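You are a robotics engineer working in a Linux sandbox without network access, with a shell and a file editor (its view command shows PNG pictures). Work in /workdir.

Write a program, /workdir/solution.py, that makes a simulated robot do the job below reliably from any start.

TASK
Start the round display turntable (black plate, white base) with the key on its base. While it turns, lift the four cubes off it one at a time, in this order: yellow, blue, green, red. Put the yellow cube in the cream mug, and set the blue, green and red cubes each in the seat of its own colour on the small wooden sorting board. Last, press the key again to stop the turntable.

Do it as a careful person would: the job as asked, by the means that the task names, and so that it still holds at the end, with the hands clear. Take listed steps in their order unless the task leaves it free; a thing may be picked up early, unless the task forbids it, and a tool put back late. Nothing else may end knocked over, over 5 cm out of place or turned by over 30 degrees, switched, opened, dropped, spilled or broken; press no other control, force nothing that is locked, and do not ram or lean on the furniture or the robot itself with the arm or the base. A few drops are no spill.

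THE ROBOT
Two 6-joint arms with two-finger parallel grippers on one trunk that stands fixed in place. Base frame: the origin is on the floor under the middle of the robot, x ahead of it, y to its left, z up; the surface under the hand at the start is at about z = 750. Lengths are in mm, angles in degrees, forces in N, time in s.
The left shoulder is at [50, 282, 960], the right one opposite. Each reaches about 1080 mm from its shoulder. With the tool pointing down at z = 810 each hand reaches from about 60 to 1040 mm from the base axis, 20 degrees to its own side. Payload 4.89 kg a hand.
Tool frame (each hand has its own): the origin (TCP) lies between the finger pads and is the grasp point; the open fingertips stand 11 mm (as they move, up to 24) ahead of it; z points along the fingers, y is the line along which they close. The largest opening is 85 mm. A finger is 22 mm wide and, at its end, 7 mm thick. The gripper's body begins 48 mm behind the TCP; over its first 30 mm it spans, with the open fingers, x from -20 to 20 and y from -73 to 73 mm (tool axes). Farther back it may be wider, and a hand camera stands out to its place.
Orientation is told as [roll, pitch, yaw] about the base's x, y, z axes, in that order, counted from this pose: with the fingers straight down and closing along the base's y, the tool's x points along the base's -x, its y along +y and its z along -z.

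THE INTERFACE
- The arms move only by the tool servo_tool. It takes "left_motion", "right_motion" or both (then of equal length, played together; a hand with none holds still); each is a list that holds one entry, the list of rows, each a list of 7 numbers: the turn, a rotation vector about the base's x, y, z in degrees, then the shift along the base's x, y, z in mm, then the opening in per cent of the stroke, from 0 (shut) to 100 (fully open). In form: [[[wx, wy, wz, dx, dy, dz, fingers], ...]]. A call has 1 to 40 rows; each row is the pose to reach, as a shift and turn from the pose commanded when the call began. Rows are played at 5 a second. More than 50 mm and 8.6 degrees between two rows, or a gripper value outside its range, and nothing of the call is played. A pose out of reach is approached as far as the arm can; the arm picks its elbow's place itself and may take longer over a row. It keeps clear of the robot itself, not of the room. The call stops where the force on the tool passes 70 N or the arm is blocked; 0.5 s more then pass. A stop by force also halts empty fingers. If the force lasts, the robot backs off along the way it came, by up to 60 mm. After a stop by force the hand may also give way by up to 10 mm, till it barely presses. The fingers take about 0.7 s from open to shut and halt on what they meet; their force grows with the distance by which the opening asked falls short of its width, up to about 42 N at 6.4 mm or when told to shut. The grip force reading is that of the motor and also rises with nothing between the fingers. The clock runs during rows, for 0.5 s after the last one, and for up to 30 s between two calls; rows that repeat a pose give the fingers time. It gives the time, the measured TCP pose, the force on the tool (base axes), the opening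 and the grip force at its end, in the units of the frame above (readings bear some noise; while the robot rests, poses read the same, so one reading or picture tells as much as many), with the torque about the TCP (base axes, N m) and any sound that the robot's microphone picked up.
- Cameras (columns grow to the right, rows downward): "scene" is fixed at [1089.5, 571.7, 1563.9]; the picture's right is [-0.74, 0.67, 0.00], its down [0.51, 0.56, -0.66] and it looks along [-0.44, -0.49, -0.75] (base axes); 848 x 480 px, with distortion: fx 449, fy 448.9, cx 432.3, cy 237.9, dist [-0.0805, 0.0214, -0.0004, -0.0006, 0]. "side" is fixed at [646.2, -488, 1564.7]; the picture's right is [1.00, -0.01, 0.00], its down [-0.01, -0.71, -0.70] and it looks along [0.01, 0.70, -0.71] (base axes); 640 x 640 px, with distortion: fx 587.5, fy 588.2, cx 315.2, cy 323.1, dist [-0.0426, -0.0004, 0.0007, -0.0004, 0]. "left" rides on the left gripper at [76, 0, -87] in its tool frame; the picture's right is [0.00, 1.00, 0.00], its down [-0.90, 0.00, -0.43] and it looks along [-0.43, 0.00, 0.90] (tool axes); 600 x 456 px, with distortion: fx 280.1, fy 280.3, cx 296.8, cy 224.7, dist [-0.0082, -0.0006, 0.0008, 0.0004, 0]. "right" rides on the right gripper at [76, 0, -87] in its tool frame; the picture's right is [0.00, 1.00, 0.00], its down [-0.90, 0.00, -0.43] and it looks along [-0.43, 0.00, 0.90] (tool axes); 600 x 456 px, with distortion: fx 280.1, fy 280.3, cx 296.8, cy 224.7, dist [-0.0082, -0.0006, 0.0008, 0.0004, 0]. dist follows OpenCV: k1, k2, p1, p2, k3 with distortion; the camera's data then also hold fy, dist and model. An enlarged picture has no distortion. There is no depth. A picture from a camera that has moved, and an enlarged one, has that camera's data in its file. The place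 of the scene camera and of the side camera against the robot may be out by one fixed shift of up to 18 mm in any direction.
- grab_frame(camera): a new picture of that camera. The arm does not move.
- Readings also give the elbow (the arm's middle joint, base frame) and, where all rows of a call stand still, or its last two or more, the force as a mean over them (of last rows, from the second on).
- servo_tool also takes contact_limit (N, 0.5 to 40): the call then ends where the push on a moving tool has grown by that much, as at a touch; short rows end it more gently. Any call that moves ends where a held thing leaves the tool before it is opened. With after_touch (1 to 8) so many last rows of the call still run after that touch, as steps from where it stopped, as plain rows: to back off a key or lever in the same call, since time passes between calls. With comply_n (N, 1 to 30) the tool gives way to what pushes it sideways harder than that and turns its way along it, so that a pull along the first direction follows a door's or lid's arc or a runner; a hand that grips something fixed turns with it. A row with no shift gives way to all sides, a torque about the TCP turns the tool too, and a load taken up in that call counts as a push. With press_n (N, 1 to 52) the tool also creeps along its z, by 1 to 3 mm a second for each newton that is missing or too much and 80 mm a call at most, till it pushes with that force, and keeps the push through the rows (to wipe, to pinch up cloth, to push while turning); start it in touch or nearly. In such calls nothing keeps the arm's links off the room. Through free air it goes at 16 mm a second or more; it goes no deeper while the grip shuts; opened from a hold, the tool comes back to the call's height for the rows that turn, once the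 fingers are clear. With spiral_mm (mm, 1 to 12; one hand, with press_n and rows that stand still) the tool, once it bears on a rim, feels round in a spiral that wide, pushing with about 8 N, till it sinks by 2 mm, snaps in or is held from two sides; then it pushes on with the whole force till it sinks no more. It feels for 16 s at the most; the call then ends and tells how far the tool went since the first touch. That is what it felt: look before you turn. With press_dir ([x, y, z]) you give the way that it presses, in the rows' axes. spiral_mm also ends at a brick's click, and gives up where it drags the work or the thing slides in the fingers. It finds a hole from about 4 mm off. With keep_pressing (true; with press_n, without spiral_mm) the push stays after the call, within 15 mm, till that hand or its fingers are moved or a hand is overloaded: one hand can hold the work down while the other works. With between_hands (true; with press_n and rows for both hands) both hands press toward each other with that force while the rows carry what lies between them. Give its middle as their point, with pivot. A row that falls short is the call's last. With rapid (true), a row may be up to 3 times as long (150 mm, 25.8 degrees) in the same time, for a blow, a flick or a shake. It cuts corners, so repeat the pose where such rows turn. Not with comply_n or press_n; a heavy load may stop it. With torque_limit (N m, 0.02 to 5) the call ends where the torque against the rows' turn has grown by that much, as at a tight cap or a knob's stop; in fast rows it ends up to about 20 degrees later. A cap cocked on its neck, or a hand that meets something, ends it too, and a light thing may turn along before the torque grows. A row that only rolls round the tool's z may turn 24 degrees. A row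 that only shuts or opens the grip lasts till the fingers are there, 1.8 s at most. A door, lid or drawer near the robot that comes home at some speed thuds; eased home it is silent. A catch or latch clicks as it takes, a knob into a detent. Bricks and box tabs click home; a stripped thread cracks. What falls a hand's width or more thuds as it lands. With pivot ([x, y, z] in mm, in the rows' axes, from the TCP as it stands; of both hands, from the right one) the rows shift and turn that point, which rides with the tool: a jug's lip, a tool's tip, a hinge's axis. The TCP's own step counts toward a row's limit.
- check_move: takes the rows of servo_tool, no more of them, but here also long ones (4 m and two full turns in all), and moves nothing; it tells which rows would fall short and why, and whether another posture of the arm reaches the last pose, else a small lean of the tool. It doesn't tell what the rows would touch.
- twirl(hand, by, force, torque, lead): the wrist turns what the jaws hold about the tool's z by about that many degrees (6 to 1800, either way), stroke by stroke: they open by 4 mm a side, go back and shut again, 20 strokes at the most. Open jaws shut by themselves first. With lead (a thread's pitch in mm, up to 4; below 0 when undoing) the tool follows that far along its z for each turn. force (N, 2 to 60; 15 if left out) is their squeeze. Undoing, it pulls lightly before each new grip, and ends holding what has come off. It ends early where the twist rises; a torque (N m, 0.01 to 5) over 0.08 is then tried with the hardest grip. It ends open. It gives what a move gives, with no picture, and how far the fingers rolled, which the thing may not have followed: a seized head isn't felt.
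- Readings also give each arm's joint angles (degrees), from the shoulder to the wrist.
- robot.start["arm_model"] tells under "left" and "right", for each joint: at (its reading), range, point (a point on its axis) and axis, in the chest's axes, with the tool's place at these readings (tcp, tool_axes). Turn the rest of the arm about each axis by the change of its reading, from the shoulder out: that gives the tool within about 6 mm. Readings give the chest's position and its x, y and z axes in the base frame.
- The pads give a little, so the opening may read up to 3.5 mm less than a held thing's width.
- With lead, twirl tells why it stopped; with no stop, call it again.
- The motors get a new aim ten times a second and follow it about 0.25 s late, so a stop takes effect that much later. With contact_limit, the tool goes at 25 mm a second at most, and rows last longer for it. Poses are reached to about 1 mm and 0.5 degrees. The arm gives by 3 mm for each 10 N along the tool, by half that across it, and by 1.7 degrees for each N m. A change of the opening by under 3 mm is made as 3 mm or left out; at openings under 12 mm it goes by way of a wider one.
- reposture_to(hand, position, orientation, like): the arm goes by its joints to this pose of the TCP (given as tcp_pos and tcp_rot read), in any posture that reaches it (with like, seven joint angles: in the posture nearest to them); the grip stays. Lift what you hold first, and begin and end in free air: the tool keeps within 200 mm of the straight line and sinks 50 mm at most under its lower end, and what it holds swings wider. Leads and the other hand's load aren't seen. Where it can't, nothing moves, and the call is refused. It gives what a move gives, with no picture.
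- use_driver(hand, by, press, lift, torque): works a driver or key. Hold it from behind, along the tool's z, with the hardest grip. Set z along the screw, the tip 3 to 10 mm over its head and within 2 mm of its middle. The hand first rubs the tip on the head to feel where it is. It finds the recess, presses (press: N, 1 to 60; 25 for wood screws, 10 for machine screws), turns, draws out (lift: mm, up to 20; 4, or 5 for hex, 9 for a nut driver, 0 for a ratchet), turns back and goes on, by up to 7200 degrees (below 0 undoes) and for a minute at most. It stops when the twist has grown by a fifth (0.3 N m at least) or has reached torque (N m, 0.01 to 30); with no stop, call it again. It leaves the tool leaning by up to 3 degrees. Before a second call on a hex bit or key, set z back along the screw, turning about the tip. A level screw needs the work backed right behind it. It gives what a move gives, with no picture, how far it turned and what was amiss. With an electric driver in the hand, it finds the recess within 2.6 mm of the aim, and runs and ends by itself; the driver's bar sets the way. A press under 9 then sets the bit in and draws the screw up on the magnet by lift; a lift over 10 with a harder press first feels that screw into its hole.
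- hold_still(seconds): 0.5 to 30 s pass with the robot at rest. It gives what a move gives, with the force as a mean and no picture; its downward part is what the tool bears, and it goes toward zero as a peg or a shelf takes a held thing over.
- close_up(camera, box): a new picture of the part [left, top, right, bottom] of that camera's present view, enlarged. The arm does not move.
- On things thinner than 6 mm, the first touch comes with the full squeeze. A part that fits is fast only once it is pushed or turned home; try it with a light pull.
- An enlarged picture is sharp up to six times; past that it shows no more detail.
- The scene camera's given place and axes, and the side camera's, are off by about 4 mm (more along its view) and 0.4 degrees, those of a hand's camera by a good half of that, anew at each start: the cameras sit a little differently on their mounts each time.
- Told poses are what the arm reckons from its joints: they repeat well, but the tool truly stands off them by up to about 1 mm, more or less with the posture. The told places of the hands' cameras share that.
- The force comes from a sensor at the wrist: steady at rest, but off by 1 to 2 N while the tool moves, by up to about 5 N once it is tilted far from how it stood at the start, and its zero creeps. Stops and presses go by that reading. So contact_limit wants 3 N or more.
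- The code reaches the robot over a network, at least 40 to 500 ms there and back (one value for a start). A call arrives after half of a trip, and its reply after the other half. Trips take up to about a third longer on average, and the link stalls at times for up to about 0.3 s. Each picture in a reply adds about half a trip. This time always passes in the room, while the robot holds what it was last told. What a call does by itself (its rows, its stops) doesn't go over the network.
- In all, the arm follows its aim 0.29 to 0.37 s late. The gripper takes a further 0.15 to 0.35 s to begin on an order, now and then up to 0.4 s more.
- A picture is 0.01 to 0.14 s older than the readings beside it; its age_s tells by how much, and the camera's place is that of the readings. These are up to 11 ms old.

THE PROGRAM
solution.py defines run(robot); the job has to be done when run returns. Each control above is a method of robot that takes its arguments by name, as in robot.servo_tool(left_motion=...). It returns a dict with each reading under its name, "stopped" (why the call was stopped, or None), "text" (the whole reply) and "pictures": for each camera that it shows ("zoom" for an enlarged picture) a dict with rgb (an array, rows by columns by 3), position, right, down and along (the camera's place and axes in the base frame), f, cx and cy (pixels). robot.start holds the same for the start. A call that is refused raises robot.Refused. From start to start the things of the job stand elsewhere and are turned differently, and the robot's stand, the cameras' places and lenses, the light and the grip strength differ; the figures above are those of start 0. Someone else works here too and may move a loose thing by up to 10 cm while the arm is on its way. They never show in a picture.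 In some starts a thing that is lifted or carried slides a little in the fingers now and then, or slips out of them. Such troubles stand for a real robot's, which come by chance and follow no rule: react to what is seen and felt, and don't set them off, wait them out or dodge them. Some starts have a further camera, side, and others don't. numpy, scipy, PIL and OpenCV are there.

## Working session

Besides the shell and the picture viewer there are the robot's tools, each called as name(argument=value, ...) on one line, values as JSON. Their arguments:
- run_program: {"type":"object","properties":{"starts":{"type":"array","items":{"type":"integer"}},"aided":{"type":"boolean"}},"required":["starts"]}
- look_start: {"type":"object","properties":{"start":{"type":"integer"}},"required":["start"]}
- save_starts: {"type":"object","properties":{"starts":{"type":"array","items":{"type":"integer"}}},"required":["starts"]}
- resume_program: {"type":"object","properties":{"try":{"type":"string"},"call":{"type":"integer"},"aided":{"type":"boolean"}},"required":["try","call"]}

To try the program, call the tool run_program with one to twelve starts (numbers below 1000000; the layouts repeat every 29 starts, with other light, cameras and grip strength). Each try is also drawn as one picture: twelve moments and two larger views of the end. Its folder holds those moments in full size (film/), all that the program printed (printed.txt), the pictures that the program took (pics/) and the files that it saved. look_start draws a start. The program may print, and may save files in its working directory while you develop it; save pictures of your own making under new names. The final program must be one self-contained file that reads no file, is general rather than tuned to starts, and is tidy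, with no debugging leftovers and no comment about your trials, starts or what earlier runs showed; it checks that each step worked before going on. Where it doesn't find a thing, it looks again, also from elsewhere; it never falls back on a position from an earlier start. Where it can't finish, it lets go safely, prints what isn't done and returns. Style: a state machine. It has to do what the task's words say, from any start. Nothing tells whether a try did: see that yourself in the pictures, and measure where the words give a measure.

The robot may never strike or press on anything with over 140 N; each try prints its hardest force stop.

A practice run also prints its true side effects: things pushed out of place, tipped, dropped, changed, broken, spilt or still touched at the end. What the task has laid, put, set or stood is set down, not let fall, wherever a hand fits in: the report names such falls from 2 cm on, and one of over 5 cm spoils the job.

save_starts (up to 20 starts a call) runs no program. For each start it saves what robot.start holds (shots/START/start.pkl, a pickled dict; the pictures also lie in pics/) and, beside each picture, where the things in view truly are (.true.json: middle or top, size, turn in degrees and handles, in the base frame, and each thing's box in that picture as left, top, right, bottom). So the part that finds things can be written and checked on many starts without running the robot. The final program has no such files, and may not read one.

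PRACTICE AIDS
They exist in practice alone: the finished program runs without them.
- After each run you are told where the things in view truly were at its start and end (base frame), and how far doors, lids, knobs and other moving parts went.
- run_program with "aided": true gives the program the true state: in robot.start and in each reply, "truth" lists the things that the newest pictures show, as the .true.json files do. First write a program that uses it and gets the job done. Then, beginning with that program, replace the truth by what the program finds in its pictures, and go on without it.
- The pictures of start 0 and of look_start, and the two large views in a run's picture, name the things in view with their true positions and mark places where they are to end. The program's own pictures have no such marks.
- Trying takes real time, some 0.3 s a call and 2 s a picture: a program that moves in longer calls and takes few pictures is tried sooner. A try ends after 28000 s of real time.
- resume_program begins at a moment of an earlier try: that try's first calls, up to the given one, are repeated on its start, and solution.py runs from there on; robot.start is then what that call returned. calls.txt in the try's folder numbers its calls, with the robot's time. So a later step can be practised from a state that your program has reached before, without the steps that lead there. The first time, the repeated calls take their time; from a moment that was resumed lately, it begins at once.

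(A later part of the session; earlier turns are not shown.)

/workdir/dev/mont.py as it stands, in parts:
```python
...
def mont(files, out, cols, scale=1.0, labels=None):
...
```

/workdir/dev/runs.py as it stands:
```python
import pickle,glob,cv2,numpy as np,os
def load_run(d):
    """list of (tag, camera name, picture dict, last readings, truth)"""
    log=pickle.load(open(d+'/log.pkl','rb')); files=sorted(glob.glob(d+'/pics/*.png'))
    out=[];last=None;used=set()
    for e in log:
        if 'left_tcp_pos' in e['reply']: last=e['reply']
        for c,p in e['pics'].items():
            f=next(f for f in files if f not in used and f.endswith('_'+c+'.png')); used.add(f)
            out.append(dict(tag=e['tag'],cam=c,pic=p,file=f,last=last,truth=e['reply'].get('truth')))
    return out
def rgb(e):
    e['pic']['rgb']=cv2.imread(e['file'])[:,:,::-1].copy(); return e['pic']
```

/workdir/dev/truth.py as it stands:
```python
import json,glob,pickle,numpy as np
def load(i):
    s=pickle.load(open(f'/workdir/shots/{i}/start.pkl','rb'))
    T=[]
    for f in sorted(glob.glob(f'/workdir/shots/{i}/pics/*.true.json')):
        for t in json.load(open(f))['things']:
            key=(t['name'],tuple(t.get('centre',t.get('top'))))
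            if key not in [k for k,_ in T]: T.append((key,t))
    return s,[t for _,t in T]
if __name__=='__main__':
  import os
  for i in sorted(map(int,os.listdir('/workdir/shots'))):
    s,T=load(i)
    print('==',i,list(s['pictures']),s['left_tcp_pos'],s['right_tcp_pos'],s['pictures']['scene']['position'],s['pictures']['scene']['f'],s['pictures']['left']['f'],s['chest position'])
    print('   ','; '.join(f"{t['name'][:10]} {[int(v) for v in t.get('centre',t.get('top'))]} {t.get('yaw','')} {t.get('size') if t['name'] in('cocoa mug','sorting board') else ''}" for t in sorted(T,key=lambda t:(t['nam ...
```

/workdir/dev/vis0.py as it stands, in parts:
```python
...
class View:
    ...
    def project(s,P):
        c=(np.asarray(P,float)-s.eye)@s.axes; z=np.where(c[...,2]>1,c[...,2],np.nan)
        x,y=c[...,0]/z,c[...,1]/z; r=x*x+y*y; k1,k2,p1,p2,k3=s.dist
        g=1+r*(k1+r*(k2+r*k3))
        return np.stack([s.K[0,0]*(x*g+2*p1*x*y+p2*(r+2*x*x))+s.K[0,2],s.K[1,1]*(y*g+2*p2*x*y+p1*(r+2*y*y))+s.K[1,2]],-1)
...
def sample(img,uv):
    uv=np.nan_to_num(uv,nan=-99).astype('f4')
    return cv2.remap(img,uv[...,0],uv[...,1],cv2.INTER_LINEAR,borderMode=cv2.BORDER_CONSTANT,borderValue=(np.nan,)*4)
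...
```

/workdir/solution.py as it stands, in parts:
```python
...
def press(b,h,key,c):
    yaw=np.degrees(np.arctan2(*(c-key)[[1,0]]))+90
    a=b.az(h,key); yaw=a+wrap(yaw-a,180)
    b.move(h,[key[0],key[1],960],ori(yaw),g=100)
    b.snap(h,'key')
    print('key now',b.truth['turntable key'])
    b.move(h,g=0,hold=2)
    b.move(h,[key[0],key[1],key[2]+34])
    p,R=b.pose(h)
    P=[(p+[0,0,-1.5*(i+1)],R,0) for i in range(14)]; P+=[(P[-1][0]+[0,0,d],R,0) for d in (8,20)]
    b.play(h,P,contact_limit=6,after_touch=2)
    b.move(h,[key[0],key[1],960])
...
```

View /workdir/dev/scene0.png

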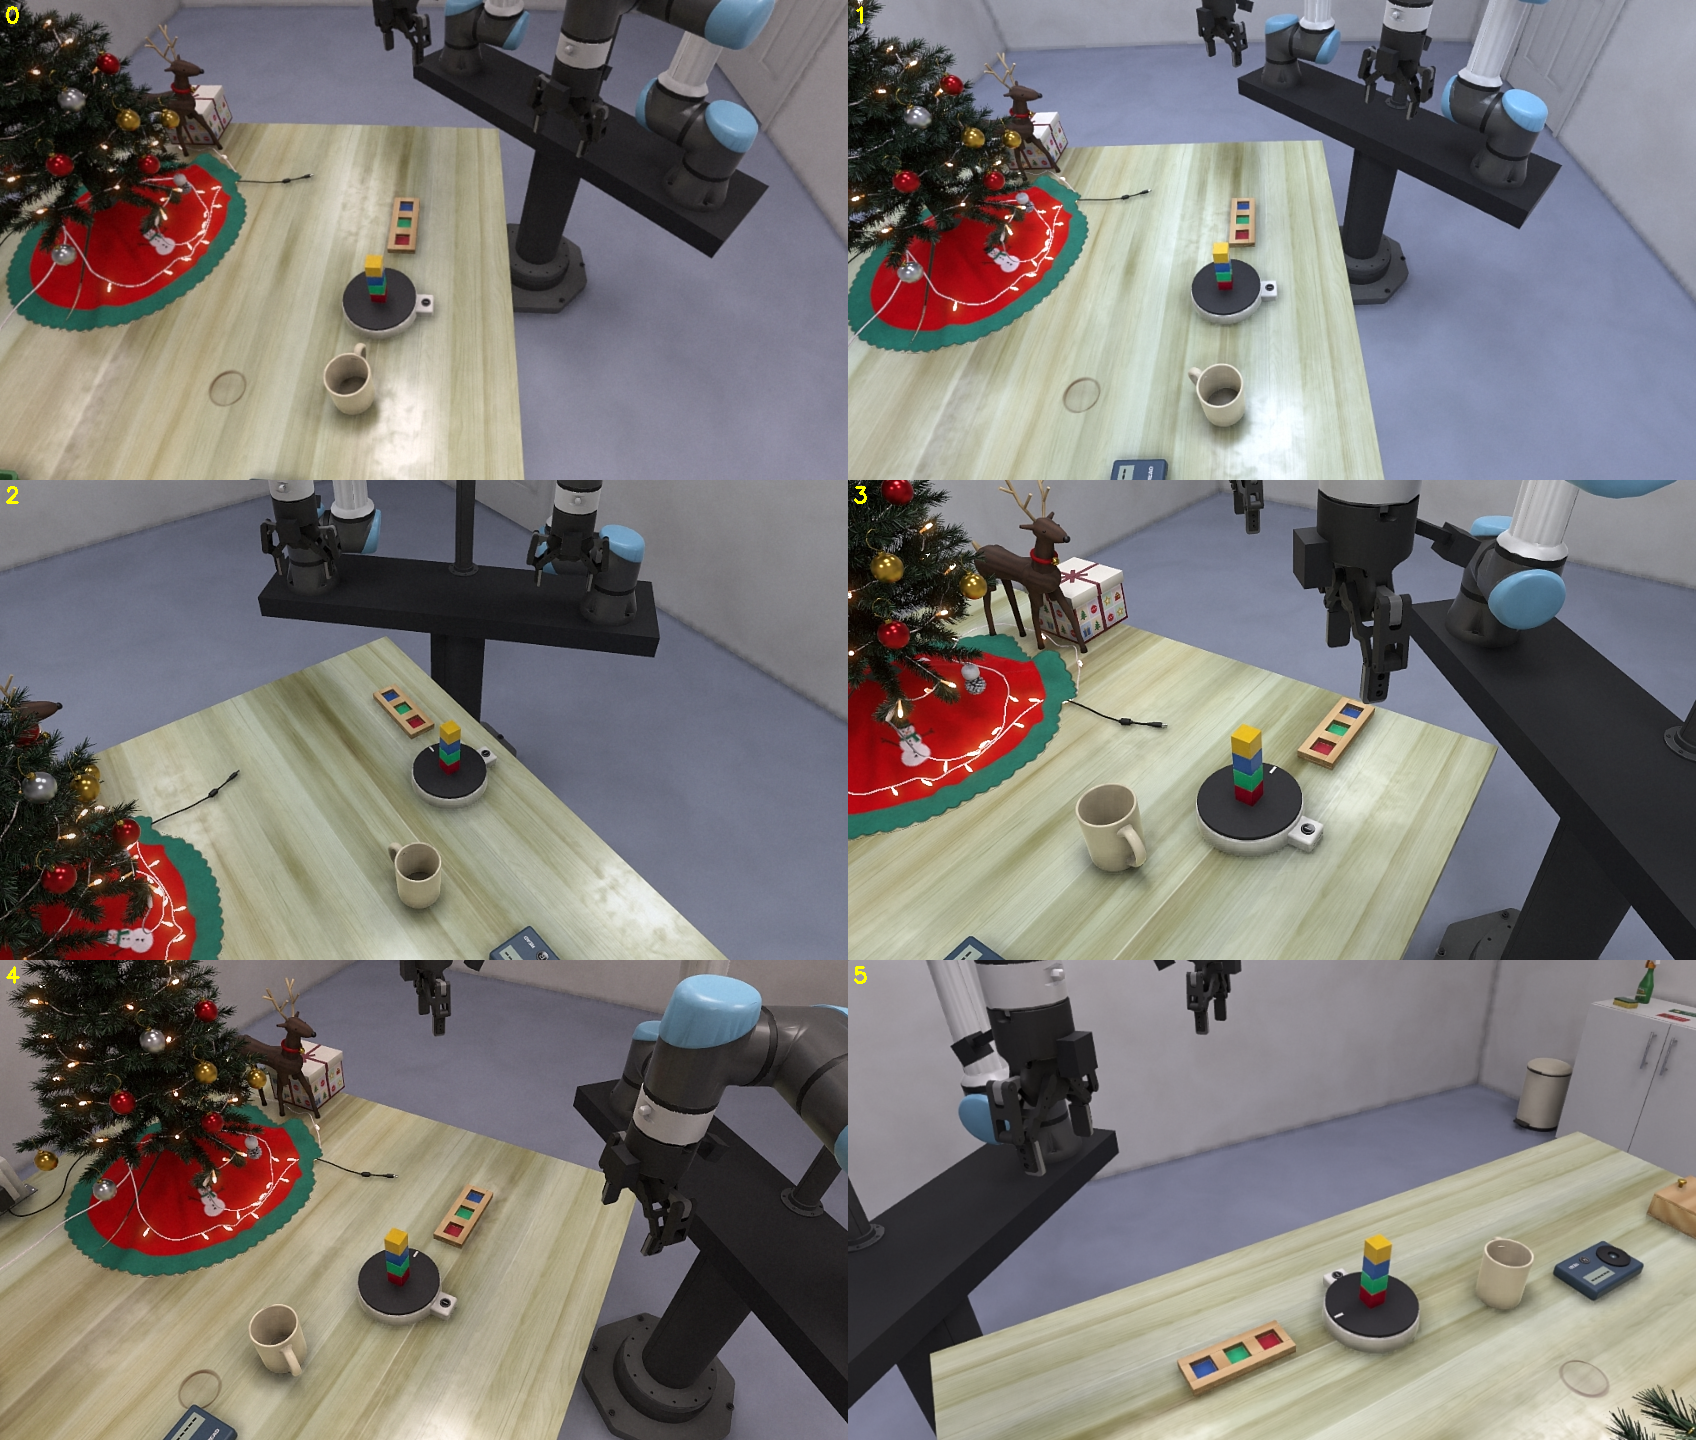

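```bash
cd /workdir/dev; python -c "
from runs import *; from mont import mont
E=[e for e in load_run('/workdir/runs/005_start4') if e['cam'] in('left','right') and e['tag']!='start']
print([(e['tag'],e['cam']) for e in E])
mont([e['file'] for e in E][:20],'a.png',5,0.62,[e['tag'] for e in E])
"; python - <<'E'
import pickle
s=pickle.load(open('/workdir/shots/0/start.pkl','rb'))
print({k:(v if k not in('pictures','arm_model','text') else '...') for k,v in s.items()})
print({k:(v if k!='rgb' else v.shape) for k,v in s['pictures']['left'].items()})
print(s['arm_model']['left'])
E
```

```text
[('overview', 'right'), ('mug', 'right'), ('key', 'right'), ('cube_yellow', 'right'), ('held_yellow', 'right'), ('mug_held', 'right'), ('mug_low', 'right'), ('mug_done', 'right'), ('cube_blue', 'right'), ('held_blue', 'right'), ('seat_blue', 'right'), ('seated_blue', 'right'), ('cube_green', 'right'), ('held_green', 'right'), ('seat_green', 'right'), ('seated_green', 'right'), ('cube_red', 'right'), ('held_red', 'right'), ('seat_red', 'right'), ('seated_red', 'right'), ('key', 'right'), ('end', 'right')]
{'stopped': None, 'text': '...', 'time': 0.0, 'left_tcp_pos': [498.9, 255.3, 1089.5], 'left_tcp_rot': [-0.1, 0.0, 0.1], 'left_contact_force': [0.0, 0.0, 0.0], 'left_moment': [0.0, 0.0, 0.0], 'left_finger_gap': 85.3, 'left_grip_force': 0.1, 'left_joint angles': [3.9, -5.3, 0.0, 102.9, 97.6, 89.9, 4.0], 'left_elbow': [20.1, 415.9, 1383.1], 'right_tcp_pos': [549.2, -112.8, 1127.2], 'right_tcp_rot': [0.0, 0.0, 0.0], 'right_contact_force': [0.0, 0.0, 0.0], 'right_moment': [0.0, 0.0, 0.0], 'right_finger_gap': 85.3, 'right_grip_force': 0.1, 'right_joint angles': [18.7, 9.5, 0.0, 82.0, 91.5, 90.0, 18.7], 'right_elbow': [124.2, -390.9, 1378.8], 'chest position': [0.0, -0.0, 960.2], 'chest axes':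 [[1.0, 0.0002, 0.0], [-0.0002, 1.0, 0.0], [0.0, 0.0, 1.0]], 'pictures': '...', 'arm_model': '...'}
{'position': array([ 424. ,  254.9, 1176.7]), 'right': array([-1.e-03,  1.e+00, -4.e-04]), 'down': array([0.9027, 0.0011, 0.4303]), 'along': array([ 0.4303,  0.    , -0.9027]), 'f': 280.1, 'cx': 296.8, 'cy': 224.7, 'fy': 280.3, 'dist': array([-0.0082, -0.0006,  0.0008,  0.0004,  0.    ]), 'model': 'radial', 'age_s': 0.033, 'rgb': (456, 600, 3)}
{'at': [3.93, -5.31, 0.0, 102.87, 97.55, 89.95, 3.97], 'range': [[-170.0, 170.0], [-95.0, 112.0], [0.0, 0.0], [2.0, 164.0], [-66.0, 273.0], [-170.0, 170.0], [-175.0, 175.0]], 'point': [[60.0, 420.0, 0.0], [50.5, 282.3, 0.0], [50.5, 282.3, 0.0], [20.3, 415.7, 423.2], [408.0, 389.1, 371.6], [399.3, 262.4, 371.6], [499.0, 255.4, 271.6]], 'axis': [[0.0, 0.0, -1.0], [0.0685, 0.9976, 0.0], [0.0, 0.0, 0.0], [0.0685, 0.9976, 0.0], [-0.0685, -0.9976, 0.0], [0.9977, -0.0685, -0.0002], [0.0002, 0.0009, 1.0]], 'slides': [False, False, False, False, False, False, False], 'tcp': [499.0, 255.3, 129.5], 'tool_axes': [[-1.0, -0.0008, 0.0002], [-0.0008, 1.0, -0.0009], [-0.0002, -0.0009, -1.0]]}
```

View /workdir/dev/a.png

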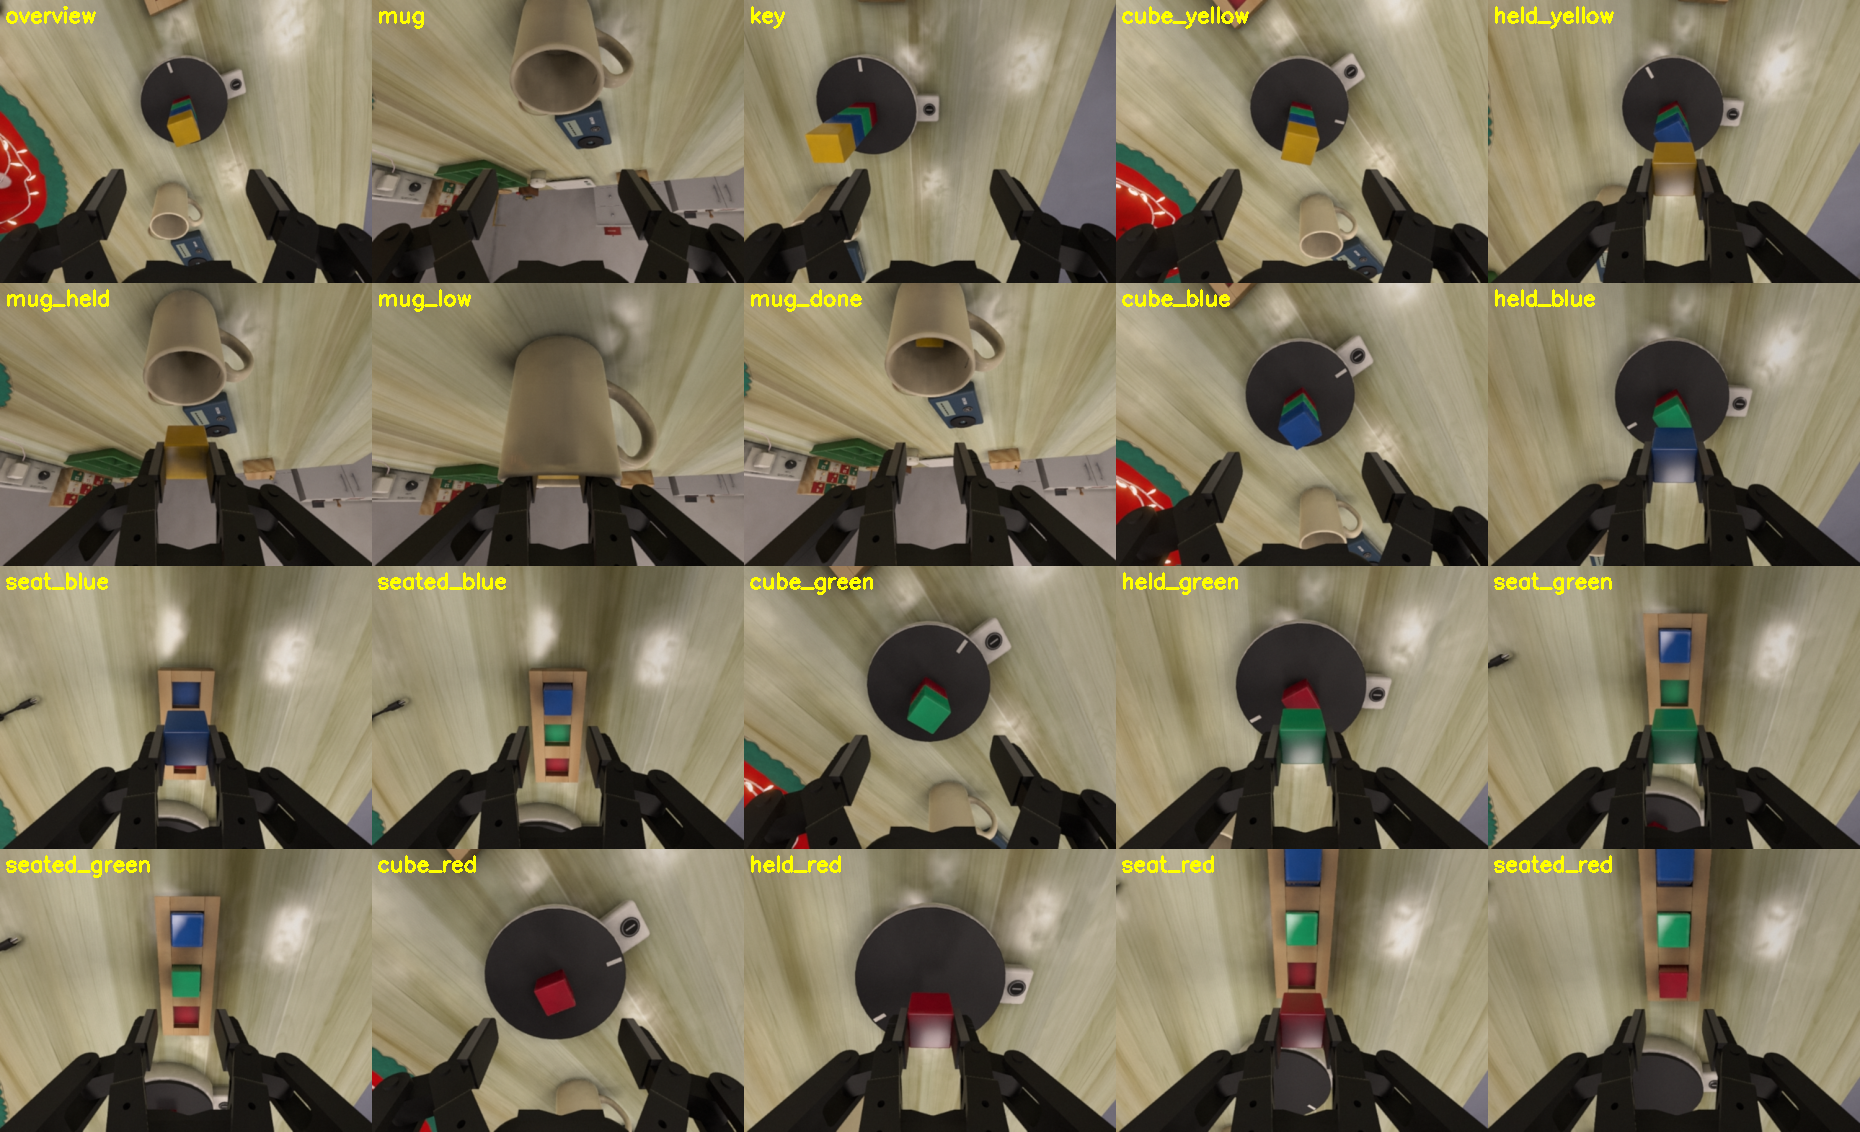

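```bash
cd /workdir/dev; cp ../solution.py aided1.py
cat > data.py <<'E'
"""All saved pictures with truth: yields dict(tag, cam, pic, last, T, src)"""
import glob,numpy as np,pickle,os
from truth import load; from runs import load_run,rgb
def mugxy(T):
    for t in T:
        if t['name']=='cocoa mug': return np.array(t['top'][:2])
    for m in T:
        if m['name']=='mug': a=np.radians(m['yaw']); return np.array([m['centre'][0]-19*np.cos(a),m['centre'][1]-19*np.sin(a)])
def shots():
    for i in sorted(map(int,os.listdir('/workdir/shots'))):
        s,T=load(i)
        for c,p in s['pictures'].items(): yield dict(tag='start',cam=c,pic=p,last=s,T=T,src=i,now=T)
def runs(pat='/workdir/runs/00[45]_start*'):
    for d in sorted(glob.glob(pat)):
        i=int(d.split('start')[1]); s,T=load(i%29)
        for e in load_run(d):
            if e['tag']=='start' or e['cam']=='zoom': continue
            rgb(e); yield dict(tag=e['tag'],cam=e['cam'],pic=e['pic'],last=e['last'],T=T+(e['truth'] or []),src=i,now=e['truth'],file=e['file'])
E
python - <<'E'
from data import *; from vis0 import *; from mont import mont
ims=[];lab=[]
for e in list(shots())+[e for e in runs() if e['tag'] in('mug','mug_held','overview')]:
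    m=mugxy(e['T'])
    if m is None: continue
    v=View(e['pic']); uv=v.project([*m,845]); H,W=v.grey.shape
    if not(0<uv[0]<W and 0<uv[1]<H): continue
    g=np.arange(-75,75,1.); X,Y=np.meshgrid(g+m[0],m[1]-g)
    im=np.nan_to_num(sample(v.rgb.astype('f4'),v.project(np.dstack([X,Y,X*0+845]))))
    im=im.astype('u1')[:,:,::-1].copy(); cv2.putText(im,f"{e['src']}{e['cam'][:2]}",(2,12),0,.45,(0,0,255),1); ims.append(im)
print(len(ims)); mont(ims,'a.png',12)
E
```

```text
122
```

View /workdir/dev/a.png

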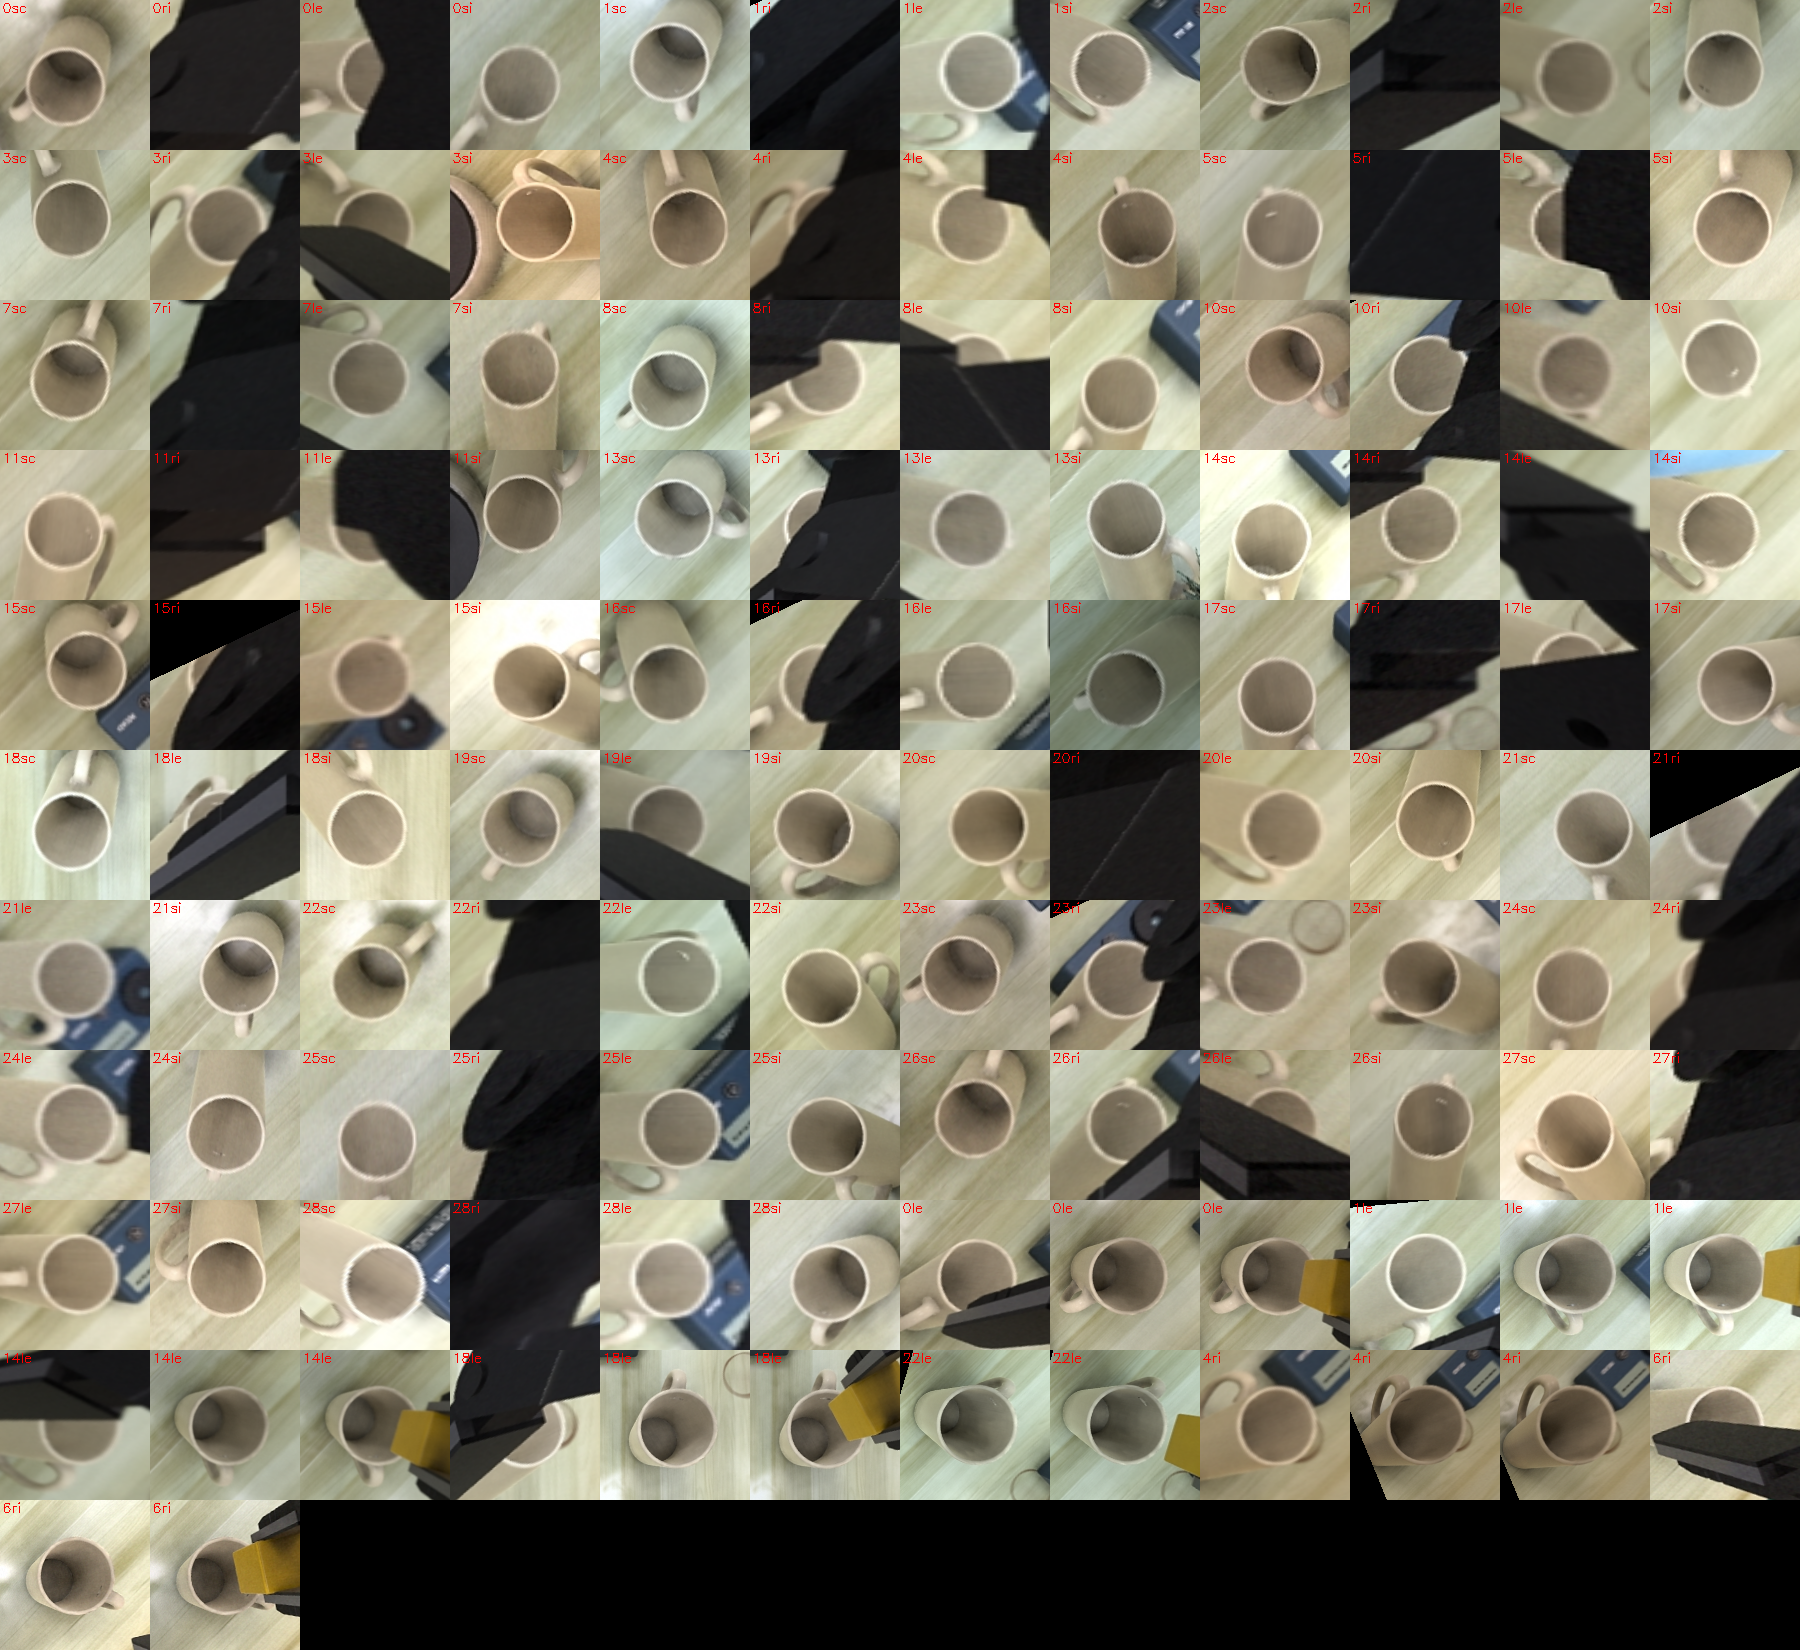

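```bash
cd /workdir/dev; python - <<'E'
from data import *; from vis0 import *; from mont import mont
ims=[];lab=[]
for e in [e for e in shots() if e['cam'] in('left','right') and e['src']%3==0]+[e for e in runs() if e['tag'] in('key','overview','cube_red','cube_yellow','end','held_green')]:
    m=[t for t in e['T'] if t['name']=='turntable key']
    if not m: continue
    m=m[0]['centre']
    v=View(e['pic']); uv=v.project([*m[:2],774]); H,W=v.grey.shape
    if not(0<uv[0]<W and 0<uv[1]<H): continue
    g=np.arange(-30,30,.4); X,Y=np.meshgrid(g+m[0],m[1]-g)
    im=np.nan_to_num(sample(v.rgb.astype('f4'),v.project(np.dstack([X,Y,X*0+774]))))
    im=im.astype('u1')[:,:,::-1].copy(); cv2.putText(im,f"{e['src']}{e['cam'][:1]} {e['tag'][:8]}",(2,12),0,.45,(0,0,255),1); ims.append(im)
print(len(ims)); mont(ims,'a.png',12)
E
```

```text
67
```

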